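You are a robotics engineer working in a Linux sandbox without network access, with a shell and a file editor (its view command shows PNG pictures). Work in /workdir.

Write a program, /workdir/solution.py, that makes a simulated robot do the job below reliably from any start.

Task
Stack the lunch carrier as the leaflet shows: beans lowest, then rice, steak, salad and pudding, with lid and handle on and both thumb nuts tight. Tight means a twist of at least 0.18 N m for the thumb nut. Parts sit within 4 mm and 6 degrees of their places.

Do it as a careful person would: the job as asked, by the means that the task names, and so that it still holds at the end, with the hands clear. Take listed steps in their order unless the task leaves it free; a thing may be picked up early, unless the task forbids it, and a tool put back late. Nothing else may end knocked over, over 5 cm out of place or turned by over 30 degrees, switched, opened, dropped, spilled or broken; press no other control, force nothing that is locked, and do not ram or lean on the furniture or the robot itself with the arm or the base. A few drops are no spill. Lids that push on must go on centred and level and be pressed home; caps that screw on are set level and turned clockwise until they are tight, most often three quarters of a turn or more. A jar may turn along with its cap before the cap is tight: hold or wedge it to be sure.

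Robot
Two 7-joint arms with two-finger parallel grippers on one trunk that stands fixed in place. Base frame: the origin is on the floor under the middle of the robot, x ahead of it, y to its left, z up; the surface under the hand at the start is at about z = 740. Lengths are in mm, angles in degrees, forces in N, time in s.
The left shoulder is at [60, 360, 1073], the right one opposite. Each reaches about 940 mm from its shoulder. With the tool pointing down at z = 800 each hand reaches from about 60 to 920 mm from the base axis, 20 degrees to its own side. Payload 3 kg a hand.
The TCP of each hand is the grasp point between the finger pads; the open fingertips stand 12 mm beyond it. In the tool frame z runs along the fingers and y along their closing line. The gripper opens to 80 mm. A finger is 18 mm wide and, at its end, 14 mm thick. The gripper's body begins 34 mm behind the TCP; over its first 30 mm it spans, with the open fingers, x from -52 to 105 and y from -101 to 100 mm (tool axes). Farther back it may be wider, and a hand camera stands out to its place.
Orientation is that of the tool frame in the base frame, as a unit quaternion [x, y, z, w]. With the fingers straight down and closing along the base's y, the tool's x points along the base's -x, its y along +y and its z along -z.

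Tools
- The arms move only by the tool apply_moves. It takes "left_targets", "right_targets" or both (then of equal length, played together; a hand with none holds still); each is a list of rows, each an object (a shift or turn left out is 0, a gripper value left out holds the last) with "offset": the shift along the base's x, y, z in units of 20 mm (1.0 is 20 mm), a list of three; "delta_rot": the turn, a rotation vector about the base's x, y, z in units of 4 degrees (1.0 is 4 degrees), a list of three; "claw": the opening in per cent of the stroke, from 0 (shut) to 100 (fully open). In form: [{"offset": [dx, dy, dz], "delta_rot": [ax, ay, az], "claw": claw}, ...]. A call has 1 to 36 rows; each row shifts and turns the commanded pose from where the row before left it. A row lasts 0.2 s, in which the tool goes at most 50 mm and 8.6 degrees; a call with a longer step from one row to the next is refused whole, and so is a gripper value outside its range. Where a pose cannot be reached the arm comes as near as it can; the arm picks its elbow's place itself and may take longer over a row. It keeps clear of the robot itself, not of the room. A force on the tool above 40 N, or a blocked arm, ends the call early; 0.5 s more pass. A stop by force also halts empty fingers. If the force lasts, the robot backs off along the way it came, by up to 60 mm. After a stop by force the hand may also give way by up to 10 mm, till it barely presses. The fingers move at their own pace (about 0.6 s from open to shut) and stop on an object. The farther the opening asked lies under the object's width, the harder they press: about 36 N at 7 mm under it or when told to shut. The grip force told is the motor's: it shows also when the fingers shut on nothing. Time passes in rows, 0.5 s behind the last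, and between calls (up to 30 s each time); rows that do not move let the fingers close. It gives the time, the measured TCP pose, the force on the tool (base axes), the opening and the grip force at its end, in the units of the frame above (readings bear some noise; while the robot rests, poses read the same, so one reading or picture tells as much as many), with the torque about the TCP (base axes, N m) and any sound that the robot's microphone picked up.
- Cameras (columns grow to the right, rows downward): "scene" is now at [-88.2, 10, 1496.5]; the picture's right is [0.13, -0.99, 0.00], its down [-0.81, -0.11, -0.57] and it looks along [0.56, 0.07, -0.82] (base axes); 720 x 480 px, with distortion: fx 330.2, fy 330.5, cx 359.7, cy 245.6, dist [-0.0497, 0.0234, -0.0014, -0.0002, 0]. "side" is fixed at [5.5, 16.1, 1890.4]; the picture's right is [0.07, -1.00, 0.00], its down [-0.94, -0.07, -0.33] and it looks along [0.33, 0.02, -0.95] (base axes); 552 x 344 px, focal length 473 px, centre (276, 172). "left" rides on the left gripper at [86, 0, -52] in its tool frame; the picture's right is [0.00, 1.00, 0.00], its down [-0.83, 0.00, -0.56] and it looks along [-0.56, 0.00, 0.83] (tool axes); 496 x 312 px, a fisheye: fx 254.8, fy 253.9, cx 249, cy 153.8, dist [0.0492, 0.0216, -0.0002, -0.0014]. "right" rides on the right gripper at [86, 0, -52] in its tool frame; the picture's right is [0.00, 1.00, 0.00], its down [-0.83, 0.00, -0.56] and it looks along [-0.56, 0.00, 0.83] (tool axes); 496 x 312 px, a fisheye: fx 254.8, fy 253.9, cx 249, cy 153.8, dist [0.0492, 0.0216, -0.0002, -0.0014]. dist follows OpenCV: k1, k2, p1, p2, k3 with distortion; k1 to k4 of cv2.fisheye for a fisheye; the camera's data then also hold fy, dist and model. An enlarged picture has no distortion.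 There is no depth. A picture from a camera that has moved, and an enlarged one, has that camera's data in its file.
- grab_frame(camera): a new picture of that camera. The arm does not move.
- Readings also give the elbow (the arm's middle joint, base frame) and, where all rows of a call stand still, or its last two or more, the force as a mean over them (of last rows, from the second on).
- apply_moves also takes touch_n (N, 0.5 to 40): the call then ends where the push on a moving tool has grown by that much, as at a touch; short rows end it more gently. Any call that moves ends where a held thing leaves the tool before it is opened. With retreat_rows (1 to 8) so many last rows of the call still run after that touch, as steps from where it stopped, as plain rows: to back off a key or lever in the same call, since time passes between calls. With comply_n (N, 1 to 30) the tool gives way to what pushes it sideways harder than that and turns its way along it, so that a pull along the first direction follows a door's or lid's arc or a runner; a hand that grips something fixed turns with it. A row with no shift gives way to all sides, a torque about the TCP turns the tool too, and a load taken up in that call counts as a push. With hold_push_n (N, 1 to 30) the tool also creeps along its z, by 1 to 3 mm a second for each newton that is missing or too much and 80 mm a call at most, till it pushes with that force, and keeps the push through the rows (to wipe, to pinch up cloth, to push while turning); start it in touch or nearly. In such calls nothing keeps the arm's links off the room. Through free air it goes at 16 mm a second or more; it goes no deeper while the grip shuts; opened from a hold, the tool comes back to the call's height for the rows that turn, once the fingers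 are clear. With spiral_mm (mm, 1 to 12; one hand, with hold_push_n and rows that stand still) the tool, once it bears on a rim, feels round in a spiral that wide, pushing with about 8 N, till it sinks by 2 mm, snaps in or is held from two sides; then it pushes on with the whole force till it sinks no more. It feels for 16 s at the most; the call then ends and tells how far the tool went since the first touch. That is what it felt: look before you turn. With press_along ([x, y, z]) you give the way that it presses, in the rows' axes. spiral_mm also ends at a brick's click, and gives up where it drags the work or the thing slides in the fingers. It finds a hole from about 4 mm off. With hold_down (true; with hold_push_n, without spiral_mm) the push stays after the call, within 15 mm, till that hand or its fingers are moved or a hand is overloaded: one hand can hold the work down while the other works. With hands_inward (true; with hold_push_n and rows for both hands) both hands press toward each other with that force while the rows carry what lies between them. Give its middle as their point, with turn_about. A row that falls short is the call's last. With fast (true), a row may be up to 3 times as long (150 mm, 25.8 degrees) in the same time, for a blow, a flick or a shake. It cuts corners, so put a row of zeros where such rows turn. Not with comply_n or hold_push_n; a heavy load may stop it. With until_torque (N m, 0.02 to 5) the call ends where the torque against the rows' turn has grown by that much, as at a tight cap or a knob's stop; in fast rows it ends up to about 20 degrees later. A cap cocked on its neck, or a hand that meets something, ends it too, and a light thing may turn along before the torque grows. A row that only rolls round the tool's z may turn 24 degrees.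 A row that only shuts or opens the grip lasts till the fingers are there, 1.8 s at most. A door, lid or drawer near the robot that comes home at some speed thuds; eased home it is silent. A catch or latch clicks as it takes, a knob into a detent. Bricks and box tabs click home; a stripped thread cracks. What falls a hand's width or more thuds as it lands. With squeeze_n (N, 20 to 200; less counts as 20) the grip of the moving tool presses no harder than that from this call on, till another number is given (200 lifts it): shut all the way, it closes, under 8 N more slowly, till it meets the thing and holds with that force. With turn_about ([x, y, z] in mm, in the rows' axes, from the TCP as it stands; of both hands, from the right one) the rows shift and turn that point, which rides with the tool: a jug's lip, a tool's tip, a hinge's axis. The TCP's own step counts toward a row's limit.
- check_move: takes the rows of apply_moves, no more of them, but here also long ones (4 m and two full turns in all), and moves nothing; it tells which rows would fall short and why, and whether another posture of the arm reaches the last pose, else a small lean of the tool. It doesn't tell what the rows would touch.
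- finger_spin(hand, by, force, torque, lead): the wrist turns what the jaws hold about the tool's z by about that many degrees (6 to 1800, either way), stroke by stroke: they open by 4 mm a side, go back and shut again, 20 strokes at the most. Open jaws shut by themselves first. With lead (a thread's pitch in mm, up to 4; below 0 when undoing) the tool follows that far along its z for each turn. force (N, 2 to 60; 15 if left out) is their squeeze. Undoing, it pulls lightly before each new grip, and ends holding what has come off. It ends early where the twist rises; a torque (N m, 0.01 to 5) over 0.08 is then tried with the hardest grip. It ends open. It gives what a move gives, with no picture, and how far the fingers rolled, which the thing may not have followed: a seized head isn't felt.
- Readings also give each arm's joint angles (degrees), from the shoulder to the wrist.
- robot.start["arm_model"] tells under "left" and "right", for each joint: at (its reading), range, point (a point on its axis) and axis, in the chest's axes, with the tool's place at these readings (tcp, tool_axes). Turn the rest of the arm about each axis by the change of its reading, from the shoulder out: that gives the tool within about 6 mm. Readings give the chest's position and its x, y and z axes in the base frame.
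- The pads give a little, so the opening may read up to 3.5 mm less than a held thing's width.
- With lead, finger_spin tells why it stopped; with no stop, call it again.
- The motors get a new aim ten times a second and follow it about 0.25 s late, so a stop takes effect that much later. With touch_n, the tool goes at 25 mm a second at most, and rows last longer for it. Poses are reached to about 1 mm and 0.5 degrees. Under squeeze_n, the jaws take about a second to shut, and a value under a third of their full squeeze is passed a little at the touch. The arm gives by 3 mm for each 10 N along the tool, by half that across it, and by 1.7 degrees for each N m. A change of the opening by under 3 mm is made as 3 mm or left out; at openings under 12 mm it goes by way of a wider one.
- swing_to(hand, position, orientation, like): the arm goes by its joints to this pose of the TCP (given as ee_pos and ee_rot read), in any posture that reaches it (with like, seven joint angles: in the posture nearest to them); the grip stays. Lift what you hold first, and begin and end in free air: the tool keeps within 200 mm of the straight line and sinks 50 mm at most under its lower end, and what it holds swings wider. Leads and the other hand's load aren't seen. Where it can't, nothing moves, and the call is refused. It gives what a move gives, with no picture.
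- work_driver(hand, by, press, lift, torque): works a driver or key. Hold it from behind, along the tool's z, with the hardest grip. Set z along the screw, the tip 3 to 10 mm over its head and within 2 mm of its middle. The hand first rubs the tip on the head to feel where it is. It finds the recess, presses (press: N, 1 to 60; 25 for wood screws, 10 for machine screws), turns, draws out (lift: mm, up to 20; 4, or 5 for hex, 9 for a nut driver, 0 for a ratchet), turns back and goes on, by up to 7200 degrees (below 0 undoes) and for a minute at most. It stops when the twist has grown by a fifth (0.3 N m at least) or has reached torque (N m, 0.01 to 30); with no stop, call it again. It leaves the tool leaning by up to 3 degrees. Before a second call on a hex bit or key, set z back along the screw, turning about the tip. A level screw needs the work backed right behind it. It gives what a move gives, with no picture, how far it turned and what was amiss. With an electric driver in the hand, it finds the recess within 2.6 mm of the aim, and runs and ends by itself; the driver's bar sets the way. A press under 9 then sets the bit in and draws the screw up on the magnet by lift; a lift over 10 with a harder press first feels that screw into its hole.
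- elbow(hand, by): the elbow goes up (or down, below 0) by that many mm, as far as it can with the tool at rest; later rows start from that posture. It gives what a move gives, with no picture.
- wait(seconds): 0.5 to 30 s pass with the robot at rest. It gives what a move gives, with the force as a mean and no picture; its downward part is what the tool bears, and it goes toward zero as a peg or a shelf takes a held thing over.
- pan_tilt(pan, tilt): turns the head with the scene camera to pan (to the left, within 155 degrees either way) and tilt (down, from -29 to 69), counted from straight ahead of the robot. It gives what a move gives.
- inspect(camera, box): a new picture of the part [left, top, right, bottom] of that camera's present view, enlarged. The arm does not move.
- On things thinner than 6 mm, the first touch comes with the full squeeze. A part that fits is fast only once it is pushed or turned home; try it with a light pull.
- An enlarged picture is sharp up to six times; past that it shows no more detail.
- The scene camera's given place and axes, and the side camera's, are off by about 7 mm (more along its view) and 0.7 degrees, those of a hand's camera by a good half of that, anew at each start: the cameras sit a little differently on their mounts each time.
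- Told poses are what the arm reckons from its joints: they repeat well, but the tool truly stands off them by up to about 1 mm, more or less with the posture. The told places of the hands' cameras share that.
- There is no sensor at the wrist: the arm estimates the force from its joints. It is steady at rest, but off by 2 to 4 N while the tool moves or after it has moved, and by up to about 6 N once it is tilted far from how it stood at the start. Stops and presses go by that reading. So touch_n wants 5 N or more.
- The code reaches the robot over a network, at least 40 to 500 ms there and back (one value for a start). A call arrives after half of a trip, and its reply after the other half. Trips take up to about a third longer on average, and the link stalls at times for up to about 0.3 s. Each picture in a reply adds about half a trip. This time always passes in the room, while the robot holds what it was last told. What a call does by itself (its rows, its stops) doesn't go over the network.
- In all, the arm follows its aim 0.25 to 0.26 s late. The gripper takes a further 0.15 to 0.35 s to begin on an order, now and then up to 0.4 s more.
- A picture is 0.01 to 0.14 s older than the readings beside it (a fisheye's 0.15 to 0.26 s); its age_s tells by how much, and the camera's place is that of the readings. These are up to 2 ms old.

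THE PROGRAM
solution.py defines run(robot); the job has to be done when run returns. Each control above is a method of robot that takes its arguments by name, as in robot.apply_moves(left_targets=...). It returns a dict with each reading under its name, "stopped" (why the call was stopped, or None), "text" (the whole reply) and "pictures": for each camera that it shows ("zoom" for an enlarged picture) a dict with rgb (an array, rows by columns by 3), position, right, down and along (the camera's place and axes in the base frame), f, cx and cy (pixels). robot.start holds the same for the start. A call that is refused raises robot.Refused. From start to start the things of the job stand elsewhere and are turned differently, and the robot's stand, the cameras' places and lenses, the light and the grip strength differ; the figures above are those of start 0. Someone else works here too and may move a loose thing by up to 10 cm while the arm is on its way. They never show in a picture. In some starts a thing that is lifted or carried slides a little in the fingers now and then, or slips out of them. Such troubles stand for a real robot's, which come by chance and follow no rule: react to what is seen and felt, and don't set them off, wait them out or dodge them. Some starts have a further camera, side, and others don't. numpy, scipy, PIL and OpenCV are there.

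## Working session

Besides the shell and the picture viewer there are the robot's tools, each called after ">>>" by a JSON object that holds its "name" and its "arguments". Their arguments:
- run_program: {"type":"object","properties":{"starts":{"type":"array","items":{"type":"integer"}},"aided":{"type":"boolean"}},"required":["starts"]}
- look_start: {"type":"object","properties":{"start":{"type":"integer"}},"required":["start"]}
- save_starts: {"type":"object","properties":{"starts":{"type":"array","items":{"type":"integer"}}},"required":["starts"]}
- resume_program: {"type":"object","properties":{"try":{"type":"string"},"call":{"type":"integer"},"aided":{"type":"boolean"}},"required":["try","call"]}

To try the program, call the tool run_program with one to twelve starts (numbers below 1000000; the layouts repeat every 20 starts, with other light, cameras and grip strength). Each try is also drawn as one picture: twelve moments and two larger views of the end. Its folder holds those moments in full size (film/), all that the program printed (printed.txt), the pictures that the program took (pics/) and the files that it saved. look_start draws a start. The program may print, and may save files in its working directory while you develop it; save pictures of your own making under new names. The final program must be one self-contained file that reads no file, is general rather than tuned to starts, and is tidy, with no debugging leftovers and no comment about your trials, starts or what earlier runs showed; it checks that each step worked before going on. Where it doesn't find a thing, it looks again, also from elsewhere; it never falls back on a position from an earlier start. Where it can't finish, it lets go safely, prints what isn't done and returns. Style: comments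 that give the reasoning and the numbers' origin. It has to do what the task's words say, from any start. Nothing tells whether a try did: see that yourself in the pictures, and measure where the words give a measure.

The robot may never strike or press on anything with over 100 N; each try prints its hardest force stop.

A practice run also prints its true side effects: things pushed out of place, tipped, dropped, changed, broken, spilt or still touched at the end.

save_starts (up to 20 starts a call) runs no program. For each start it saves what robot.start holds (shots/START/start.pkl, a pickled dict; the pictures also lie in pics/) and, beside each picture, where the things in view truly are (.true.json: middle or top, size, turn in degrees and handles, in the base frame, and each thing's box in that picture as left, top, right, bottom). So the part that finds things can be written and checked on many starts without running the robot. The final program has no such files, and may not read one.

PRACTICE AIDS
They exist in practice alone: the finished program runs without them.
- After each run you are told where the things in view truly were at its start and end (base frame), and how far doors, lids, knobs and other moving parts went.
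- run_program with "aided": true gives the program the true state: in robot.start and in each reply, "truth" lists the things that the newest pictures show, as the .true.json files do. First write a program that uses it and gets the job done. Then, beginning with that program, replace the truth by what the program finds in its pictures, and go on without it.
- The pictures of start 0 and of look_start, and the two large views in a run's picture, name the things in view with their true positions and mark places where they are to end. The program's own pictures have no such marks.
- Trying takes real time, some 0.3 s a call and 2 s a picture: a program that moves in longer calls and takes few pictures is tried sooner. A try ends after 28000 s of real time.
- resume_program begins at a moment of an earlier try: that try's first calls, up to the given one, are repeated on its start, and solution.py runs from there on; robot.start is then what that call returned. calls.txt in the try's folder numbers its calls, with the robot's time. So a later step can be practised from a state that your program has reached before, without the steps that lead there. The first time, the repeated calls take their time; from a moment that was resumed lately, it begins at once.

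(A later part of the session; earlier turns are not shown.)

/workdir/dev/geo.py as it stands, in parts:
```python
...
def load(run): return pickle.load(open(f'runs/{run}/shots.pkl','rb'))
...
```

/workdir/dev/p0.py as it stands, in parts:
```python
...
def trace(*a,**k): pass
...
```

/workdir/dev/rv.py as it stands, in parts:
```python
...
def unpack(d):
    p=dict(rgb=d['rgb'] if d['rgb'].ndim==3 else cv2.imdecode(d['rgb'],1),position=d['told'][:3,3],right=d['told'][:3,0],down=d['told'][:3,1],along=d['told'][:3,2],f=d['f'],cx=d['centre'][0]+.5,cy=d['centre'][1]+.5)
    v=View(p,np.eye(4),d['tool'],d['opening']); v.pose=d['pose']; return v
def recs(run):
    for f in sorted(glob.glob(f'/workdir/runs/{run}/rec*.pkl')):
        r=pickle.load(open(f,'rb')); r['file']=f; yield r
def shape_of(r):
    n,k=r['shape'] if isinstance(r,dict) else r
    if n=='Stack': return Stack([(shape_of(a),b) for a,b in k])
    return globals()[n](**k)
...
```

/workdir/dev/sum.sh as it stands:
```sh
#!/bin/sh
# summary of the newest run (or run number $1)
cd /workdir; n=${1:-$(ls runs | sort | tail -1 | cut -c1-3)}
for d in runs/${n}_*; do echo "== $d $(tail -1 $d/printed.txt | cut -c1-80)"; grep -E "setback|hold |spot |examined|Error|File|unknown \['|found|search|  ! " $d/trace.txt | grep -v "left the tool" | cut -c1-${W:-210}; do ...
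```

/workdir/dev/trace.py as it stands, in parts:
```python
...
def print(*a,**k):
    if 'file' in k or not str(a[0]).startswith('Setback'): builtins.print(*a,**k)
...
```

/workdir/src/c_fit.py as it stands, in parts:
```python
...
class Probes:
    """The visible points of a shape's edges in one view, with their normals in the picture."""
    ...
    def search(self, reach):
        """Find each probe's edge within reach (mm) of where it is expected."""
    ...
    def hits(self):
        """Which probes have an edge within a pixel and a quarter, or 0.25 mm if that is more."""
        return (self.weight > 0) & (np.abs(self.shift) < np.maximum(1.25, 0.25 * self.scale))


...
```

```bash
cd /workdir; W=200 dev/sum.sh; for d in runs/027_*; do tail -1 $d/trace.txt | cut -c1-40; done
```

```text
== runs/027_start25 CRASH RuntimeError('real time limit')
38 t84/201 hold l bean pan lean 0 width 4.3 cost 3.4
50 t108/240 spot l at [400.0, -50.0, 738.94] lean 0.21 tilt 0.0
  File "solution.py", line 2141, in run
  File "solution.py", line 2034, in run
  File "solution.py", line 2018, in run
  File "solution.py", line 1988, in next_step
  File "solution.py", line 1915, in tighten_both
  File "solution.py", line 1888, in tighten
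  File "solution.py", line 1879, in step
  File "solution.py", line 980, in rows
  File "solution.py", line 980, in <genexpr>
  File "solution.py", line 969, in command
  File "solution.py", line 2045, in _c
    if time.time()-T0>LIMIT[0]: raise RuntimeError('real time limit')
RuntimeError: real time limit
== runs/027_start26 CRASH KeyError(140687466494816)
167 t256/563 setback the salad pan is not where it was  
187 t288/649 examined l salad pan views 3 share 0.80 e 1090 err [-0.5, 0.3, -0.4] -0.0 tilt 0.6/0 place [478.4, 520.8, 756.74]
  File "solution.py", line 2141, in run
  File "solution.py", line 2034, in run
  File "solution.py", line 2018, in run
  File "solution.py", line 1996, in next_step
  File "solution.py", line 1942, in stack_part
  File "solution.py", line 2094, in trace
  File "solution.py", line 2108, in state_of
KeyError: 140687466494816
== runs/027_start27 CRASH RuntimeError('real time limit')
500 t841/1750 setback the second thumb nut slipped out of the fingers  at [485.0, -311.0, 770.0] stack [592.0, 45.0] LANDED [([661.0, 58.0, 972.0], 0, 3.0), ([485.0, -312.0, 747.0], 0, 6.0)] 
524 t879/1800 examined l second thumb nut views 3 share 0.92 e 1002 err [-0.6, 1.0, -1.7]  tilt 0.1/0 place [482.5, -315.0, 756.76]
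547 t923/1837 setback the second thumb nut slipped out of the fingers  at [484.0, -312.0, 771.0] stack [592.0, 45.0] LANDED [([661.0, 58.0, 972.0], 0, 3.0), ([485.0, -312.0, 747.0], 0, 13.0)] 
571 t963/1912 examined l second thumb nut views 3 share 0.93 e 1039 err [-0.3, 1.1, -1.6]  tilt 0.1/0 place [482.5, -315.0, 756.76]
  File "solution.py", line 2141, in run
  File "solution.py", line 2034, in run
  File "solution.py", line 2018, in run
  File "solution.py", line 1988, in next_step
  File "solution.py", line 1915, in tighten_both
  File "solution.py", line 1899, in tighten
  File "solution.py", line 1862, in turned_along
  File "solution.py", line 1073, in look
  File "solution.py", line 1051, in view
  File "solution.py", line 839, in zoom
  File "solution.py", line 2045, in _c
    if time.time()-T0>LIMIT[0]: raise RuntimeError('real time limit')
RuntimeError: real time limit
== runs/027_start28 CRASH RuntimeError('real time limit')
  File "solution.py", line 2141, in run
  File "solution.py", line 2034, in run
  File "solution.py", line 2018, in run
  File "solution.py", line 1988, in next_step
  File "solution.py", line 1915, in tighten_both
  File "solution.py", line 1893, in tighten
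  File "solution.py", line 1834, in grip_nut
  File "solution.py", line 1041, in claw
  File "solution.py", line 980, in rows
  File "solution.py", line 980, in <genexpr>
  File "solution.py", line 969, in command
  File "solution.py", line 2045, in _c
    if time.time()-T0>LIMIT[0]: raise RuntimeError('real time limit')
RuntimeError: real time limit
== runs/027_start29 CRASH RuntimeError('real time limit')
504 t714/1540 setback the second thumb nut slipped out of the fingers  at [586.0, -70.0, 771.0] stack [690.0, 52.0] LANDED [([591.0, -25.0, 747.0], 180, 124.0), ([618.0, 55.0, 972.0], 0, -131.0)] 
529 t753/1612 examined l second thumb nut views 3 share 0.88 e 1336 err [-0.8, 0.2, -1.4]  tilt 180.0/180 place [588.5, -27.5, 756.55]
529 t753/1617 hold r second thumb nut lean 30 width 25.5 cost 23.79
544 t787/1659 spot r at [531.42, -172.45, 754.24] lean 50.0 tilt 99.29
579 t841/1768 examined l second thumb nut views 3 share 0.26 e -986 err [25.0, -4.8, 11.9]  tilt 41.1/0 place [627.55, 53.77, 958.03]
588 t882/1815 examined l second thumb nut views 3 share 0.80 e 772 err [0.2, 0.5, -0.8]  tilt 90.1/90 place [528.5, -178.5, 756.55]
588 t882/1819 hold r second thumb nut lean 20 width 25.5 cost 3.12
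601 t933/1887 spot r at [526.57, -174.37, 741.7] lean 51.8 tilt 14.0
636 t983/1986 examined l second thumb nut views 3 share 0.96 e 1126 err [-0.5, 0.3, -1.0]  tilt 0.0/0 place [527.5, -176.0, 756.55]
  File "solution.py", line 2141, in run
  File "solution.py", line 2034, in run
  File "solution.py", line 2018, in run
  File "solution.py", line 1988, in next_step
  File "solution.py", line 1915, in tighten_both
  File "solution.py", line 1886, in tighten
  File "solution.py", line 1796, in go_over
  File "solution.py", line 1171, in travel
  File "solution.py", line 1030, in swing
  File "solution.py", line 969, in command
  File "solution.py", line 2045, in _c
    if time.time()-T0>LIMIT[0]: raise RuntimeError('real time limit')
RuntimeError: real time limit
== runs/027_start30 CRASH RuntimeError('real time limit')
  File "solution.py", line 2141, in run
  File "solution.py", line 2034, in run
  File "solution.py", line 2018, in run
  File "solution.py", line 1988, in next_step
  File "solution.py", line 1915, in tighten_both
  File "solution.py", line 1896, in tighten
  File "solution.py", line 1879, in step
  File "solution.py", line 980, in rows
  File "solution.py", line 980, in <genexpr>
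  File "solution.py", line 969, in command
  File "solution.py", line 2045, in _c
    if time.time()-T0>LIMIT[0]: raise RuntimeError('real time limit')
RuntimeError: real time limit
== runs/027_start31 CRASH RuntimeError('real time limit')
38 t78/198 hold r handle lean 20 width 15 cost 1.4
51 t103/239 spot r at [600.0, -300.0, 738.74] lean 19.98 tilt 0.0
  File "solution.py", line 2141, in run
  File "solution.py", line 2034, in run
  File "solution.py", line 2018, in run
  File "solution.py", line 1988, in next_step
  File "solution.py", line 1915, in tighten_both
  File "solution.py", line 1888, in tighten
  File "solution.py", line 1879, in step
  File "solution.py", line 980, in rows
  File "solution.py", line 980, in <genexpr>
  File "solution.py", line 969, in command
  File "solution.py", line 2045, in _c
    if time.time()-T0>LIMIT[0]: raise RuntimeError('real time limit')
RuntimeError: real time limit
== runs/027_start32 Not done: the bean pan is not on; the rice pan is not on; the steak pan is not o
41 t84/211 hold l bean pan lean 0 width 4.3 cost 0.53
53 t104/249 spot l at [500.0, 325.0, 739.05] lean 0.68 tilt 0.0
58 t112/275 hold l second thumb nut lean 20 width 25.5 cost 2.69
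71 t138/321 spot l at [400.0, -300.0, 739.05] lean 18.03 tilt 0.0
72 t142/332 setback the second thumb nut slipped out of the fingers  at [350.0, -257.0, 779.0] stack [592.0, -62.0] LANDED [([265.0, -206.0, 747.0], 0, 137.0), ([310.0, -261.0, 747.0], 180, -34.0)] 
98 t180/408 examined l second thumb nut views 3 share 0.87 e 1309 err [-0.3, -0.3, -1.0]  tilt 180.0/180 place [311.0, -266.0, 757.05]
98 t180/413 hold r second thumb nut lean 30 width 25.5 cost 23.76
112 t213/465 spot r at [356.86, -324.17, 755.82] lean 50.0 tilt 99.44
149 t270/595 examined l second thumb nut views 3 share 0.60 e 4 err [-4.1, -0.3, -1.1]  tilt 90.2/90 place [356.0, -327.5, 757.05]
207 t470/986 setback the second thumb nut can't be found  
228 t520/1111 examined l second thumb nut views 3 share 0.61 e 34 err [-4.4, -0.0, -2.0]  tilt 90.3/90 place [356.0, -328.5, 757.05]
286 t730/1458 setback the second thumb nut can't be found  







286 t730/1458 setback the second thumb n
```

```bash
cd /workdir && cat dev/tw2.py; for k in 25 28 30 31; do echo == $k; grep -E "checkpoint|idle" runs/027_start$k/trace.txt | cut -d' ' -f1-3 | tr '\n' ';'; echo; done; awk '/idle/{f=1} f' runs/027_start30/trace.txt | grep -E "idle|twist|along|nut r|nut l" | cut -c1-175 | head -90
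```

```text
import sys,re
o=''; on=False
for l in open(f'/workdir/runs/{sys.argv[1]}/trace.txt'):
    w=l.split()
    if len(w)<3: continue
    if w[2]=='idle': on=True; o+='\nIDLE '+w[3]
    if not on: continue
    if w[2]=='twist': o+=' %d'%(round(100*float(w[w.index('twist',3)+1])))
    elif w[2] in('nut','along'):
        m=re.search(r'frame (\S+) tilt.*nuts (\[.*?\])',l)
        if m: o+=('\n' if w[2]=='nut' else '')+'<%s %s>'%(m.group(1)[:-2],','.join(str(int(a)) for a,b in eval(m.group(2))))
print(o)
== 25
38 t84/197 checkpoint;94 t187/406 checkpoint;132 t249/556 checkpoint;171 t311/691 checkpoint;209 t370/828 checkpoint;244 t427/923 checkpoint;281 t485/1058 checkpoint;319 t539/1112 checkpoint;354 t590/1201 checkpoint;424 t699/1522 checkpoint;480 t788/1780 checkpoint;538 t867/1915 checkpoint;608 t972/2293 checkpoint;664 t1057/2632 checkpoint;681 t1085/2674 idle;  ;
== 28
40 t93/204 checkpoint;79 t165/354 checkpoint;117 t228/500 checkpoint;154 t295/640 checkpoint;193 t364/777 checkpoint;230 t424/885 checkpoint;269 t489/1014 checkpoint;305 t541/1055 checkpoint;339 t594/1150 checkpoint;409 t714/1471 checkpoint;465 t810/1730 checkpoint;502 t871/1809 checkpoint;572 t992/2174 checkpoint;628 t1088/2521 checkpoint;645 t1118/2558 idle;787 t1334/3288 idle;
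== 30
41 t90/210 checkpoint;77 t153/346 checkpoint;115 t218/491 checkpoint;150 t276/633 checkpoint;189 t342/797 checkpoint;224 t400/887 checkpoint;262 t461/1019 checkpoint;297 t512/1097 checkpoint;330 t562/1149 checkpoint;400 t672/1453 checkpoint;456 t763/1737 checkpoint;489 t816/1819 checkpoint;559 t925/2137 checkpoint;615 t1015/2527 checkpoint;632 t1044/2572 idle;766 t1235/3222 idle;
== 31
38 t78/195 checkpoint;97 t175/395 checkpoint;136 t234/542 checkpoint;174 t286/665 checkpoint;212 t338/801 checkpoint;250 t385/876 checkpoint;285 t427/981 checkpoint;321 t469/1077 checkpoint;355 t512/1118 checkpoint;425 t607/1396 checkpoint;481 t682/1634 checkpoint;516 t723/1724 checkpoint;586 t817/1965 checkpoint;642 t892/2256 checkpoint;659 t917/2296 idle;774 t1057/2869 idle;862 t1153/3172 idle;  ;
632 t1044/2572 idle r idle [0.09, 0.12, 0.18, 0.21, 0.21, 0.19, 0.05, 0.22, 0.14, 0.06, 0.05, 0.15]
638 t1051/2588 nut r second thumb nut share 0.89 hole 0.87 err [0.5, 0.5, -0.2]  tilt 0.6/0 | frame 177.0 tilt 0 handle 0 nuts [(-161.0, 965.0), (-22.0, 965.0)] over 0.78 off 
641 t1055/2603 twist r F [1.9, -0.3, -3.4] T -0.02 w 26.4 g 44.2 z 979.8 yaw 47 twist -0.16 offset 0.14
642 t1057/2612 twist r F [1.3, -1.4, -4.1] T -0.02 w 26.4 g 43.9 z 979.7 yaw 37 twist -0.16 offset 0.14
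643 t1058/2620 twist r F [1.2, -0.7, -1.9] T 0.14 w 26.4 g 43.8 z 979.7 yaw 27 twist 0.0 offset 0.14
644 t1060/2629 twist r F [2.6, -1.2, -3.7] T 0.11 w 26.4 g 44.0 z 979.7 yaw 17 twist -0.03 offset 0.14
645 t1062/2638 twist r F [2.1, -1.2, -3.1] T 0.05 w 26.4 g 43.7 z 979.6 yaw 7 twist -0.09 offset 0.14
646 t1063/2645 twist r F [2.9, -0.9, -3.5] T 0.11 w 26.4 g 44.2 z 979.6 yaw -3 twist -0.03 offset 0.14
647 t1065/2652 twist r F [1.7, -1.0, -3.9] T 0.19 w 26.4 g 43.9 z 979.6 yaw -13 twist 0.05 offset 0.14
648 t1066/2662 twist r F [2.1, 2.9, -3.2] T 0.32 w 26.4 g 44.1 z 979.6 yaw -23 twist 0.18 offset 0.14
649 t1066/2665 along r | frame 177.0 tilt 0 handle 0 nuts [(119.0, 965.0), (-22.0, 965.0)] score 0.66 turn 0.0
650 t1069/2676 twist r F [2.6, -0.5, -2.3] T 0.16 w 26.4 g 44.5 z 979.8 yaw -33 twist 0.02 offset 0.14
651 t1070/2684 twist r F [2.5, 1.5, -3.5] T 0.11 w 26.4 g 44.0 z 979.8 yaw -43 twist -0.03 offset 0.14
652 t1072/2693 twist r F [0.5, 1.7, -2.3] T 0.09 w 26.4 g 44.2 z 979.7 yaw -53 twist -0.05 offset 0.14
653 t1074/2700 twist r F [0.5, -1.6, -3.2] T -0.04 w 26.4 g 44.6 z 979.7 yaw -63 twist -0.18 offset 0.14
657 t1078/2710 nut r second thumb nut share 0.88 hole 0.83 err [1.5, 0.2, -0.3]  tilt 0.5/0 | frame 177.0 tilt 0 handle 0 nuts [(79.0, 965.0), (-22.0, 965.0)] over 0.63 off [0
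660 t1082/2724 twist r F [2.0, -0.5, -3.3] T 0.13 w 24.8 g 44.0 z 980.0 yaw 47 twist -0.01 offset 0.14
661 t1084/2732 twist r F [-0.5, -4.2, -1.3] T 0.23 w 24.8 g 43.9 z 980.0 yaw 37 twist 0.09 offset 0.14
662 t1085/2739 twist r F [0.5, -1.0, -3.0] T 0.09 w 24.8 g 43.8 z 979.9 yaw 27 twist -0.05 offset 0.14
663 t1087/2749 twist r F [2.0, -0.8, -2.5] T 0.22 w 24.8 g 43.9 z 979.9 yaw 17 twist 0.08 offset 0.14
664 t1089/2758 twist r F [1.8, -3.0, -2.4] T 0.1 w 24.8 g 44.3 z 979.9 yaw 7 twist -0.04 offset 0.14
665 t1090/2769 twist r F [0.8, -2.6, -2.3] T 0.05 w 24.8 g 44.5 z 979.8 yaw -3 twist -0.09 offset 0.14
666 t1092/2777 twist r F [0.9, -3.2, -4.2] T 0.13 w 24.8 g 43.8 z 979.8 yaw -13 twist -0.01 offset 0.14
667 t1093/2785 twist r F [-0.4, -0.7, -3.0] T 0.15 w 24.8 g 43.6 z 979.8 yaw -23 twist 0.01 offset 0.14
668 t1095/2794 twist r F [1.1, -4.3, -2.5] T -0.01 w 24.8 g 43.9 z 979.8 yaw -33 twist -0.15 offset 0.14
669 t1097/2802 twist r F [0.5, -1.5, -3.3] T 0.14 w 24.8 g 43.7 z 979.7 yaw -43 twist 0.0 offset 0.14
670 t1098/2813 twist r F [0.7, -0.7, -3.3] T 0.07 w 24.8 g 43.7 z 979.7 yaw -53 twist -0.07 offset 0.14
671 t1100/2822 twist r F [0.4, -3.3, -2.0] T 0.17 w 24.8 g 43.8 z 979.7 yaw -63 twist 0.03 offset 0.14
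675 t1104/2833 nut r second thumb nut share 0.87 hole 0.93 err [1.3, -0.9, -1.0]  tilt 0.7/0 | frame 177.0 tilt 0 handle 0 nuts [(-39.0, 965.0), (-22.0, 965.0)] over -0.0 off 
678 t1108/2845 twist r F [1.0, -0.6, -3.6] T 0.17 w 26.2 g 44.2 z 979.6 yaw 47 twist 0.03 offset 0.14
679 t1110/2853 twist r F [0.0, -0.7, -3.1] T 0.08 w 26.2 g 44.8 z 979.6 yaw 37 twist -0.06 offset 0.14
680 t1111/2862 twist r F [1.4, 0.8, -4.2] T 0.09 w 26.2 g 43.9 z 979.5 yaw 27 twist -0.05 offset 0.14
681 t1113/2869 twist r F [2.4, 0.3, -3.1] T 0.17 w 26.2 g 43.7 z 979.5 yaw 17 twist 0.03 offset 0.14
682 t1114/2877 twist r F [1.0, 0.6, -3.0] T 0.11 w 26.2 g 44.2 z 979.5 yaw 7 twist -0.03 offset 0.14
683 t1116/2886 twist r F [0.4, -0.2, -2.4] T 0.25 w 26.2 g 44.1 z 979.5 yaw -3 twist 0.11 offset 0.14
684 t1116/2889 along r | frame 177.0 tilt 0 handle 0 nuts [(-99.0, 965.0), (-22.0, 965.0)] score 0.66 turn 0.0
685 t1118/2894 twist r F [2.1, 1.5, -4.4] T 0.13 w 26.2 g 43.0 z 979.2 yaw -13 twist -0.01 offset 0.14
686 t1120/2897 twist r F [1.5, -0.3, -3.8] T 0.15 w 26.2 g 44.0 z 979.2 yaw -23 twist 0.01 offset 0.14
687 t1122/2900 twist r F [1.5, -0.5, -2.6] T 0.0 w 26.2 g 44.4 z 979.2 yaw -33 twist -0.14 offset 0.14
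688 t1124/2905 twist r F [1.4, -0.6, -2.8] T 0.19 w 26.2 g 43.8 z 979.1 yaw -43 twist 0.05 offset 0.14
689 t1125/2913 twist r F [1.5, -1.7, -1.6] T 0.14 w 26.2 g 43.4 z 979.1 yaw -53 twist 0.0 offset 0.14
690 t1127/2921 twist r F [1.0, -1.1, -1.9] T 0.24 w 26.2 g 44.4 z 979.1 yaw -63 twist 0.1 offset 0.14
691 t1127/2925 along r | frame 177.0 tilt 0 handle 0 nuts [(-160.0, 964.0), (-22.0, 965.0)] score 0.68 turn 0.0
695 t1132/2938 nut r second thumb nut share 0.90 hole 0.98 err [1.4, -0.4, -0.1]  tilt 0.6/0 | frame 177.0 tilt 0 handle 0 nuts [(-160.0, 964.0), (-22.0, 965.0)] over -0.17 of
698 t1136/2947 twist r F [1.5, 0.0, -2.6] T 0.26 w 26.4 g 43.5 z 979.1 yaw 47 twist 0.12 offset 0.14
699 t1136/2950 along r | frame 177.0 tilt 0 handle 0 nuts [(-169.0, 964.0), (-22.0, 965.0)] score 0.59 turn -1.5
700 t1138/2959 twist r F [1.2, -0.7, -3.2] T 0.18 w 26.4 g 44.0 z 979.3 yaw 37 twist 0.04 offset 0.14
701 t1140/2968 twist r F [-2.7, -0.6, -4.5] T 0.26 w 26.4 g 43.7 z 979.3 yaw 27 twist 0.12 offset 0.14
702 t1140/2972 along r | frame 177.0 tilt 0 handle 0 nuts [(171.0, 964.0), (-22.0, 965.0)] score 0.68 turn 0.0
703 t1142/2980 twist r F [0.9, 0.0, -2.8] T 0.22 w 26.4 g 43.6 z 979.0 yaw 17 twist 0.08 offset 0.14
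704 t1144/2989 twist r F [1.0, -0.2, -3.4] T 0.25 w 26.4 g 44.0 z 978.9 yaw 8 twist 0.11 offset 0.14
705 t1144/2993 along r | frame 177.0 tilt 0 handle 0 nuts [(151.0, 964.0), (-22.0, 965.0)] score 0.67 turn 0.0
706 t1146/3001 twist r F [-2.4, 2.7, -2.3] T 0.26 w 26.4 g 43.8 z 979.0 yaw -3 twist 0.12 offset 0.14
707 t1146/3004 along r | frame 177.0 tilt 0 handle 0 nuts [(141.0, 964.0), (-22.0, 965.0)] score 0.66 turn 0.0
708 t1148/3013 twist r F [1.3, 0.5, -3.5] T 0.25 w 26.4 g 44.5 z 978.8 yaw -13 twist 0.11 offset 0.14
709 t1148/3016 along r | frame 177.0 tilt 0 handle 1 nuts [(131.0, 964.0), (-22.0, 965.0)] score 0.64 turn 0.0
710 t1151/3025 twist r F [2.9, 1.8, -3.0] T 0.17 w 26.4 g 43.9 z 978.8 yaw -23 twist 0.03 offset 0.14
711 t1152/3032 twist r F [3.1, 1.9, -3.5] T 0.27 w 26.4 g 44.1 z 978.7 yaw -33 twist 0.13 offset 0.14
712 t1152/3035 along r | frame 177.0 tilt 0 handle 1 nuts [(111.0, 964.0), (-22.0, 965.0)] score 0.67 turn 0.0
713 t1155/3043 twist r F [3.0, 2.4, -3.9] T 0.28 w 26.3 g 44.3 z 978.9 yaw -43 twist 0.14 offset 0.14
714 t1155/3045 along r | frame 177.0 tilt 0 handle 1 nuts [(102.0, 964.0), (-22.0, 965.0)] score 0.66 turn 0.0
715 t1157/3053 twist r F [0.8, 2.2, -3.5] T 0.17 w 26.3 g 44.0 z 979.0 yaw -53 twist 0.03 offset 0.14
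716 t1158/3059 twist r F [2.1, 2.9, -2.6] T 0.15 w 26.2 g 44.3 z 979.0 yaw -63 twist 0.01 offset 0.14
720 t1163/3070 nut r second thumb nut share 0.89 hole 0.85 err [1.5, 0.3, -0.4]  tilt 0.5/0 | frame 177.0 tilt 0 handle 1 nuts [(84.0, 964.0), (-22.0, 965.0)] over -0.46 off [
723 t1167/3083 twist r F [1.1, -0.9, -3.3] T 0.18 w 24.8 g 43.7 z 978.6 yaw 47 twist 0.04 offset 0.14
724 t1169/3090 twist r F [5.2, 1.4, -4.7] T 0.48 w 24.8 g 44.3 z 978.7 yaw 37 twist 0.34 offset 0.14
725 t1169/3094 along r | frame 169.0 tilt 1 handle 1 nuts [(73.0, 964.0), (-22.0, 967.0)] score 0.52 turn 7.5
736 t1186/3123 nut r second thumb nut share 0.81 hole 0.78 err [0.7, -0.1, -0.4]  tilt 0.1/0 | frame 169.0 tilt 0 handle 1 nuts [(73.0, 964.0), (-22.0, 965.0)] over -0.43 off 
739 t1191/3137 twist r F [0.8, -1.1, -4.2] T 0.45 w 24.8 g 44.1 z 978.5 yaw 40 twist 0.31 offset 0.14
740 t1191/3140 along r | frame 169.0 tilt 0 handle 1 nuts [(73.0, 964.0), (-22.0, 965.0)] score 0.62 turn -1.5
741 t1194/3153 twist r F [7.2, 1.7, -4.0] T 0.41 w 24.8 g 43.7 z 978.7 yaw 30 twist 0.27 offset 0.14
742 t1194/3156 along r | frame 161.0 tilt 1 handle 1 nuts [(73.0, 964.0), (-22.0, 967.0)] score 0.5 turn 9.0
766 t1235/3222 idle r idle [0.08, 0.17, 0.03, 0.16, 0.02, 0.19, 0.13, 0.06, 0.06, 0.07, 0.07, 0.04]
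772 t1241/3236 nut r first thumb nut share 0.84 hole 0.75 err [0.8, -0.1, -0.3]  tilt 0.3/0 | frame 162.0 tilt 0 handle 1 nuts [(73.0, 964.0), (-23.0, 965.0)] over 0.69 off [0
775 t1246/3247 twist r F [1.7, -1.6, -3.2] T 0.14 w 26.4 g 44.0 z 979.3 yaw -149 twist 0.05 offset 0.09
776 t1248/3254 twist r F [0.6, -1.1, -4.2] T 0.04 w 26.4 g 43.9 z 979.3 yaw -159 twist -0.05 offset 0.09
777 t1249/3260 twist r F [1.2, -0.4, -3.2] T 0.08 w 26.4 g 44.0 z 979.2 yaw -169 twist -0.01 offset 0.09
778 t1251/3267 twist r F [1.8, -1.1, -4.3] T 0.06 w 26.4 g 44.5 z 979.2 yaw -179 twist -0.03 offset 0.09
779 t1253/3274 twist r F [3.2, -0.5, -3.6] T 0.06 w 26.4 g 44.1 z 979.2 yaw 171 twist -0.03 offset 0.09
780 t1254/3279 twist r F [0.8, 0.1, -2.8] T 0.24 w 26.4 g 43.8 z 979.2 yaw 161 twist 0.15 offset 0.09
781 t1254/3282 along r | frame 162.0 tilt 0 handle 1 nuts [(72.0, 964.0), (-82.0, 965.0)] score 0.69 turn 0.0
782 t1256/3289 twist r F [0.8, -0.7, -4.2] T 0.11 w 26.4 g 43.7 z 979.1 yaw 151 twist 0.02 offset 0.09
783 t1258/3294 twist r F [2.2, -0.7, -2.7] T 0.23 w 26.4 g 43.8 z 979.1 yaw 142 twist 0.14 offset 0.09
784 t1258/3297 along r | frame 162.0 tilt 0 handle 1 nuts [(72.0, 964.0), (-102.0, 965.0)] score 0.64 turn 0.0
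785 t1260/3306 twist r F [1.0, -2.3, -3.0] T 0.16 w 26.4 g 44.0 z 979.3 yaw 131 twist 0.07 offset 0.09
    twists.append(step() - offset)
```

```bash
cd /workdir && grep -n -A16 "plan . pudding" runs/027_start28/trace.txt | cut -c1-190; python3 - <<'EOF'
import pickle,glob
for f in sorted(glob.glob('/workdir/runs/027_start28/rec*.pkl')):
    r=pickle.load(open(f,'rb')); T=r.get('truth') or []
    p=[t for t in T if t['name']=='pudding pan']
    if p and p[0]['centre'][2]>900: print(r['call'],r['what'],p[0]['yaw'],end='; ')
EOF
```

```text
75:193 t364/778 plan l pudding pan strain 0.01 lean 0 
76-198 t372/782 stack l frame share 0.83 hole 0.80 err [-0.3, -1.2, -0.7] 0.0 tilt 0.3/0 
77-202 t376/786 rod l frame share 0.60 hole 0.69  off [0.72, 0.89, 0.18]
78-203 t376/787 rod l frame share 0.88 hole 1.00  off [0.33, 1.03, -0.02]
79-203 t376/787 rods l err [-0.1, -0.8, -0.7] -0.1 tilt 0.0/0 
80-208 t386/791 located l pudding pan share 0.68 hole 0.17 err [-0.0, -0.7, -0.4] 21.3 tilt 0.1/0 
81-210 t388/795 located l pudding pan share 0.65 hole 0.04 err [-0.1, -1.0, -0.2] 23.1 tilt 0.1/0 
82-214 t395/810 held l pudding pan share 0.51 hole 0.00 err [0.4, -0.5, -0.4] 23.7 tilt 0.7/1 slid [0.34, 0.65, -0.07, -0.06, -0.5, -0.52]
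83-218 t405/836 frame l frame share 0.66 hole 0.58 err [-0.6, -1.5, -0.2] -0.2 tilt 0.4/0 n 270.0
84-220 t407/844 held l pudding pan share 0.68 hole 0.62 err [0.1, -1.2, -0.3] 25.3 tilt 0.3/1 slid [1.31, -0.02, 0.09, -0.06, 0.03, -1.47]
85-220 t407/844 aligned l miss 2.67
86-222 t410/853 held l pudding pan share 0.60 hole 0.08 err [-0.7, -1.1, -0.5] 26.8 tilt 0.3/0 slid [0.76, -0.07, 0.2, 0.1, -0.04, -0.99]
87-222 t410/853 aligned l miss 1.52
88-225 t415/863 held l pudding pan share 0.65 hole 0.29 err [-0.7, -0.9, -0.0] 26.0 tilt 0.2/0 slid [-0.79, 0.06, -0.06, -0.03, -0.0, 0.87]
89-225 t415/863 entered l off [[0.49, -0.1, -9.03], [-1.7, -0.08, -9.52]] shift [0.0, 0.0]
90-227 t420/875 held l pudding pan share 0.63 hole 0.25 err [-0.3, -0.9, -0.1] 25.5 tilt 0.2/0 slid [0.05, 0.01, -0.02, 0.08, 0.06, -0.01]
91-227 t420/875 lowered l F [0.9, 0.5, -1.5] T -0.02 w 3.8 g 35.2 z 939.1 yaw 87 off 0.16
218 frame -114.0; 220 held -114.0; 222 held -116.0; 225 held -117.0; 227 held -116.0; 230 seated -116.0; 236 stack -116.0; 240 rod -116.0; 241 rod -116.0; 247 located -116.0; 249 located -116.0; 253 held -116.0; 259 frame -116.0; 261 held -116.0; 264 held -116.0; 266 held -116.0; 269 seated -116.0; 274 stack -116.0; 278 rod -116.0; 279 rod -116.0; 284 located -116.0; 286 located -116.0; 290 held -116.0; 295 frame -116.0; 297 held -116.0; 300 held -116.0; 302 held -116.0; 305 seated -116.0; 310 stack -116.0; 313 rod -116.0; 319 located -116.0; 321 located -116.0; 325 held -116.0; 330 frame -116.0; 332 held -116.0; 334 held -116.0; 336 held -116.0; 339 seated -116.0; 343 stack -116.0; 345 round -116.0; 349 nut -116.0; 356 nut -116.0; 363 nut -116.0; 370 nut -116.0; 377 nut -116.0; 384 nut -116.0; 391 nut -116.0; 398 nut -116.0; 405 nut -116.0; 413 stack -116.0; 415 round -116.0; 419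 nut -116.0; 426 nut -116.0; 433 nut -116.0; 440 nut -116.0; 447 nut -116.0; 454 nut -116.0; 461 nut -116.0; 473 stack -116.0; 476 rod -116.0; 482 located -116.0; 484 located -116.0; 488 held -116.0; 493 frame -116.0; 495 held -116.0; 497 held -116.0; 499 held -116.0; 502 seated -116.0; 506 stack -116.0; 508 round -116.0; 512 nut -116.0; 519 nut -116.0; 526 nut -116.0; 533 nut -116.0; 540 nut -116.0; 547 nut -116.0; 554 nut -116.0; 561 nut -116.0; 568 nut -116.0; 576 stack -117.0; 578 round -117.0; 582 nut -117.0; 589 nut -116.0; 596 nut -117.0; 603 nut -117.0; 610 nut -117.0; 617 nut -117.0; 624 nut -117.0; 632 stack -117.0; 647 round -117.0; 651 nut -117.0; 670 nut -117.0; 688 nut -117.0; 710 nut -117.0; 732 nut -118.0; 755 nut -118.0; 766 stack -118.0; 774 stack -118.0; 789 round -118.0; 793 nut -118.0; 
```

```bash
cd /workdir && ls runs | cut -c1-3 | uniq -c | awk '$1>8'; for n in $(ls runs | cut -c1-3 | uniq -c | awk '$1>8{print $2}' | tail -2); do for d in runs/${n}_*; do f=$(ls -tr $d/*.pkl $d/*.txt 2>/dev/null | grep -v -E "calls|printed" | head -1); [ -n "$f" ] && stat -c '%y' $f | cut -c12-19; done | sort | tr '\n' ' '; echo; done; for k in 25 27 28 29 30 31; do python3 dev/tw2.py 027_start$k | sed 's/<[^>]*>/|/g' | tr -d '\n' | sed 's/IDLE/\nIDLE/g' | cut -c1-330; echo; done; grep -h "stroke" runs/027_start30/trace.txt | awk '{print $6}' | tr '\n' ' '
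```

```text
     10 010
16:59:37 16:59:38 16:59:41 16:59:42 17:00:09 17:00:09 17:00:09 17:00:12 17:00:39 17:00:40 

IDLE l| -1 4 1 -9 -4 -8 -2 7 -14 -4 -1 -7| -7 -1 10 -1 -3 -2 4 2 -7 -11 9 6| 2 2 1 17| 3 8 -8 5 13| 12| 6 3| 10 17| 19| 11| 10 26| 13| 12| 17| 21| -2 -10| 16| 4 -10 28| 36| 17| -17 3 42| 35|


IDLE r| -5 -4 2 10| 17| 6 4 -6 6 -4 -2 6| -2 -5 -2 -12 0 7 -4 -3 0 0 -11 -5| 0 -18 3 -11 -8 -1 -8 0 -10 0 -10 -6| 6 11| 4 -4 8 16| 5 -6 10| 13| 10| 44|| -8 -17 16


IDLE l| 6 -8 3 3 -8 -10 14| 4 6 -11 4 3| -10 -12 6 -9 3 -15 -12 -8 -17 -5 -1 -2| -6 15| 13| -6 15| 8 4 6 16| 8 -2 8| -5 5 -1 -3 17| 6 6 19| 8 15| 9 13|| 16| 36| 5 -15 -8 3 5 35| 14| -7 8 36|| 23| 37|
IDLE r|


IDLE l| 4 -2 -11 -11 1 -1 2 -2 -1 -3 -11 -5| 0 -6 -7 -15 -11 0 -17 -3 -14 -9 -16 -8| -2 1 -3 -1 8 8 5 0 9 1 -2 13|| -10 14| 11| 10| 6 2 2 9 8 5 12| 21|| 8 19| 1 -11 21| 23| 3 0 -5 10| 34| 16|| 13| 45|


IDLE r| -16 -16 0 -3 -9 -3 5 18| 2 -3 -5 -18| -1 9 -5 8 -4 -9 -1 1 -15 0 -7 3| 3 -6 -5 3 -3 11| -1 1 -14 5 0 10|| 12| 4 12| 8 11| 12| 11| 3 13| 14| 3 1| 4 34|| 31| 27|
IDLE r| 5 -5 -1 -3 -3 15| 2 14| 7


IDLE r| 2 1 -6 -5 -15 -8 -7 -1 -12 -5 3 -4| 10 -3 1 5 1 8 6 -3 -1 2 6 2| -5 3 1 -2 -5 8 -1 -7 -2 3 3 0| 2 1 10 10 8 16| 13| 9 16| 19| 0 9| 4 31| 7 0 43|
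IDLE r| 5 3 8 3 19| 4 10| -6 13| 2 11| 3| 14| 10| 12| 13| 14| 15| 1 16| 23| 11| 26| 11|| -6 15| 46|
IDLE r| 21| 27| -11 -12 40| 20| 20| -7 39| 40|

[-0.1, [2.5, [-0.6, [1.6, [0.4, [1.0, [2.3, [-0.4, [1.7, [2.0, [0.6, [1.0, [-1.1, [0.4, [0.4, [0.9, [-0.4, [0.4, [1.0, [1.1, [1.0, [1.6, [-1.1, [0.5, [3.9, [5.4, [1.2, [0.9, [4.1, [1.8, [2.9, [3.6, 
```

```bash
cd /workdir && cat > dev/e1.py <<'EOF'
from rv import *
cv2.setNumThreads(1)
import collections
out=collections.defaultdict(list)
for run in sys.argv[1:]:
  for r in recs(run):
    if r['what'] in('located','seated','held') and r['shape'][0] in('Pan','Lid','Handle'):
        sh=shape_of(r); P=[Probes(sh,unpack(d),r['pose']).search(.6) for d in r['views']]
        h=np.concatenate([p.hits() for p in P]); n=np.concatenate([p.name for p in P]); c=np.isin(n,('hole','ear'))
        out[r['what'],r['shape'][0]].append((round(h[c].sum()/max(c.sum(),8),2),int(c.sum()),run[-2:],r['call'],r['name'][:3]))
for k,v in out.items(): print(k,len(v),sorted(v)[:9],'min n',min(a[1] for a in v))
EOF
export OMP_NUM_THREADS=1; time python3 dev/e1.py 027_start25 027_start26 027_start27 027_start28 027_start29 027_start30 027_start31
```

```text
('located', 'Pan') 72 [(np.float64(0.08), 60, '28', 210, 'pud'), (np.float64(0.17), 120, '28', 208, 'pud'), (np.float64(0.53), 60, '26', 167, 'sal'), (np.float64(0.9), 60, '31', 154, 'ste'), (np.float64(0.94), 120, '27', 130, 'ste'), (np.float64(0.97), 120, '31', 152, 'ste'), (np.float64(0.99), 120, '30', 130, 'ste'), (np.float64(1.0), 60, '25', 46, 'bea'), (np.float64(1.0), 60, '25', 75, 'bea')] min n 60
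('held', 'Pan') 141 [(np.float64(0.09), 70, '28', 214, 'pud'), (np.float64(0.22), 68, '28', 222, 'pud'), (np.float64(0.37), 68, '28', 227, 'pud'), (np.float64(0.38), 68, '28', 225, 'pud'), (np.float64(0.49), 68, '28', 220, 'pud'), (np.float64(0.56), 86, '27', 189, 'sal'), (np.float64(0.64), 70, '27', 221, 'pud'), (np.float64(0.65), 69, '30', 186, 'sal'), (np.float64(0.66), 86, '27', 187, 'sal')] min n 40
('seated', 'Pan') 34 [(np.float64(0.13), 60, '28', 230, 'pud'), (np.float64(0.67), 60, '30', 189, 'sal'), (np.float64(0.7), 60, '27', 152, 'ste'), (np.float64(0.73), 60, '29', 202, 'sal'), (np.float64(0.77), 60, '27', 192, 'sal'), (np.float64(0.78), 60, '30', 115, 'ric'), (np.float64(0.8), 60, '29', 238, 'pud'), (np.float64(0.83), 60, '31', 250, 'pud'), (np.float64(0.85), 60, '27', 229, 'pud')] min n 60
('located', 'Lid') 12 [(np.float64(0.88), 120, '28', 249, 'lid'), (np.float64(0.89), 120, '29', 260, 'lid'), (np.float64(0.91), 120, '30', 243, 'lid'), (np.float64(0.92), 120, '31', 267, 'lid'), (np.float64(0.96), 120, '27', 249, 'lid'), (np.float64(0.96), 120, '30', 241, 'lid'), (np.float64(0.98), 120, '25', 263, 'lid'), (np.float64(0.98), 120, '27', 247, 'lid'), (np.float64(0.98), 120, '29', 258, 'lid')] min n 120
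('held', 'Lid') 24 [(np.float64(0.56), 71, '28', 253, 'lid'), (np.float64(0.57), 60, '31', 271, 'lid'), (np.float64(0.67), 60, '31', 282, 'lid'), (np.float64(0.68), 71, '28', 261, 'lid'), (np.float64(0.73), 60, '31', 280, 'lid'), (np.float64(0.73), 75, '25', 278, 'lid'), (np.float64(0.74), 73, '25', 267, 'lid'), (np.float64(0.77), 60, '31', 278, 'lid'), (np.float64(0.77), 73, '25', 274, 'lid')] min n 60
('seated', 'Lid') 6 [(np.float64(0.82), 120, '25', 281, 'lid'), (np.float64(0.82), 120, '31', 285, 'lid'), (np.float64(0.83), 120, '27', 267, 'lid'), (np.float64(0.85), 120, '28', 269, 'lid'), (np.float64(0.86), 120, '29', 278, 'lid'), (np.float64(0.92), 120, '30', 262, 'lid')] min n 120
('located', 'Handle') 14 [(np.float64(1.0), 120, '25', 298, 'han'), (np.float64(1.0), 120, '25', 300, 'han'), (np.float64(1.0), 120, '27', 283, 'han'), (np.float64(1.0), 120, '27', 285, 'han'), (np.float64(1.0), 120, '28', 284, 'han'), (np.float64(1.0), 120, '28', 286, 'han'), (np.float64(1.0), 120, '29', 298, 'han'), (np.float64(1.0), 120, '29', 300, 'han'), (np.float64(1.0), 120, '30', 277, 'han')] min n 120
('held', 'Handle') 25 [(np.float64(0.81), 110, '28', 300, 'han'), (np.float64(0.84), 109, '30', 294, 'han'), (np.float64(0.84), 110, '31', 306, 'han'), (np.float64(0.85), 110, '28', 302, 'han'), (np.float64(0.88), 111, '27', 299, 'han'), (np.float64(0.92), 108, '31', 318, 'han'), (np.float64(0.92), 109, '25', 316, 'han'), (np.float64(0.92), 109, '30', 292, 'han'), (np.float64(0.92), 111, '27', 301, 'han')] min n 60
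('seated', 'Handle') 6 [(np.float64(0.83), 120, '31', 321, 'han'), (np.float64(0.88), 120, '25', 319, 'han'), (np.float64(0.88), 120, '27', 304, 'han'), (np.float64(0.88), 120, '29', 318, 'han'), (np.float64(0.89), 120, '28', 305, 'han'), (np.float64(0.95), 120, '30', 297, 'han')] min n 120
real	0m5.925s
user	0m4.987s
sys	0m0.802s
```

```bash
cd /workdir && cat > dev/tw3.py <<'EOF'
import sys,re
N=int(sys.argv[2]) if len(sys.argv)>2 else 22
L=[]
for l in open(f'/workdir/runs/{sys.argv[1]}/trace.txt'):
    w=l.split()
    if len(w)<3: continue
    if w[2]=='idle': L.append('IDLE')
    if not L: continue
    if w[2]=='twist': L.append('%d/%s'%(round(100*float(w[w.index('twist',3)+1])),w[w.index('w')+1]))
    elif w[2] in('nut','along'):
        m=re.search(r'frame (\S+) tilt.*nuts (\[.*?\])',l)
        s='<%s %s>'%(m.group(1)[:-2],','.join(str(int(a)) for a,b in eval(m.group(2)))) if m else ''
        if w[2]=='nut': L.append('GRIP'+s)
        else: L[-1]+=s+('a'+w[-1] if abs(float(w[-1]))>1.6 else '')
for part in ' '.join(L).split('IDLE')[1:]: print('*',' '.join(part.split(' ')[-N:]))
EOF
for k in 25 28 29 31 27; do echo == $k; python3 dev/tw3.py 027_start$k 30; done
```

```text
== 25
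* 26/26.3<-136 172,-99> 13/26.3<-136 162,-99>a3.0 12/26.3<-136 152,-99> 17/26.3<-136 143,-100> 21/26.6<-136 141,-100> -2/26.3 -10/24.9 GRIP<-136 142,-100> 16/26.6<-136 141,-100> 4/26.0 -10/24.9 28/24.9<-136 141,-100> 36/26.0<-137 142,-99>a3.0 17/26.6<-137 142,-99> -17/26.3 3/24.9 42/25.5<-137 142,-100> 35/26.6<-137 142,-100>
== 28
* 23,27> 9/25.0 13/25.0<-92 23,7> GRIP<-92 23,7> 16/26.5<-92 23,-2> 36/26.5<-92 23,-6> 5/26.2 -15/25.0 -8/25.0 3/25.0 5/26.0 35/26.5<-92 23,-6> 14/26.5<-92 23,-6> -7/25.5 8/25.0 36/26.0<-92 23,-6> GRIP<-92 23,-6> 23/25.0<-93 24,-5> 37/26.2<-93 24,-5> 
*  GRIP<-93 24,-5>
== 29
* 12/24.8<175 62,52> 21/24.8<175 53,52> GRIP<175 53,52> 8/26.4 19/26.4<175 38,52> 1/26.4 -11/25.0 21/24.8<175 38,52> 23/26.0<175 38,52> 3/26.6 0/26.2 -5/24.8 10/24.8<175 38,52> 34/26.0<175 38,52> 16/26.6<174 39,53>a3.0 GRIP<174 39,53> 13/24.8<174 39,53> 45/26.0<174 38,52>
== 31
* 3/26.4 0/26.4 GRIP<-158 -8,-113> 2/25.4 1/24.8 10/24.8 10/24.8 8/24.8 16/24.8<-158 -8,-159> 13/24.8<-158 -8,-168> 9/24.8 16/24.8<-158 -8,172> 19/24.8<-158 -8,162> 0/24.8 9/24.8 GRIP<-158 -8,142> 4/26.4 31/26.7<-158 -8,131> 7/26.4 0/24.8 43/25.7<-158 -8,130>a-3.0 
* -137,130> 10/26.4<-158 -147,130> 12/26.4<-158 -157,130> 13/26.4<-158 -167,130> 14/26.4<-158 -177,130> 15/26.4<-158 173,130>a3.0 1/26.4 16/26.4<-158 153,130> 23/26.4<-158 143,130> 11/26.4<-158 133,130> 26/26.4<-158 123,130> 11/26.4<-158 113,130> GRIP<-158 113,130> -6/25.4 15/25.1<-158 111,130> 46/26.0<-158 111,130> 
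*  GRIP<-158 111,130> 21/26.4<-159 111,130> 27/26.7<-159 111,130> -11/26.4 -12/25.1 40/25.7<-159 111,131>a-3.0 20/26.7<-159 111,131> 20/26.7<-159 111,131> -7/25.7 39/25.1<-159 111,131> 40/26.4<-159 111,131>
== 27
* 0/26.5 -10/26.5 0/26.5 -10/26.5 -6/26.5 GRIP<-170 173,112> 6/25.6 11/25.2<-170 173,107> 4/25.2 -4/25.2 8/25.2 16/25.2<-170 172,67> 5/25.2 -6/25.2 10/25.2<-170 172,38> 13/25.2<-171 173,29> 10/25.2<-171 172,19> 44/25.2<-171 172,11> GRIP<-171 172,11> -8/26.7 -17/25.8 16/25.2
```

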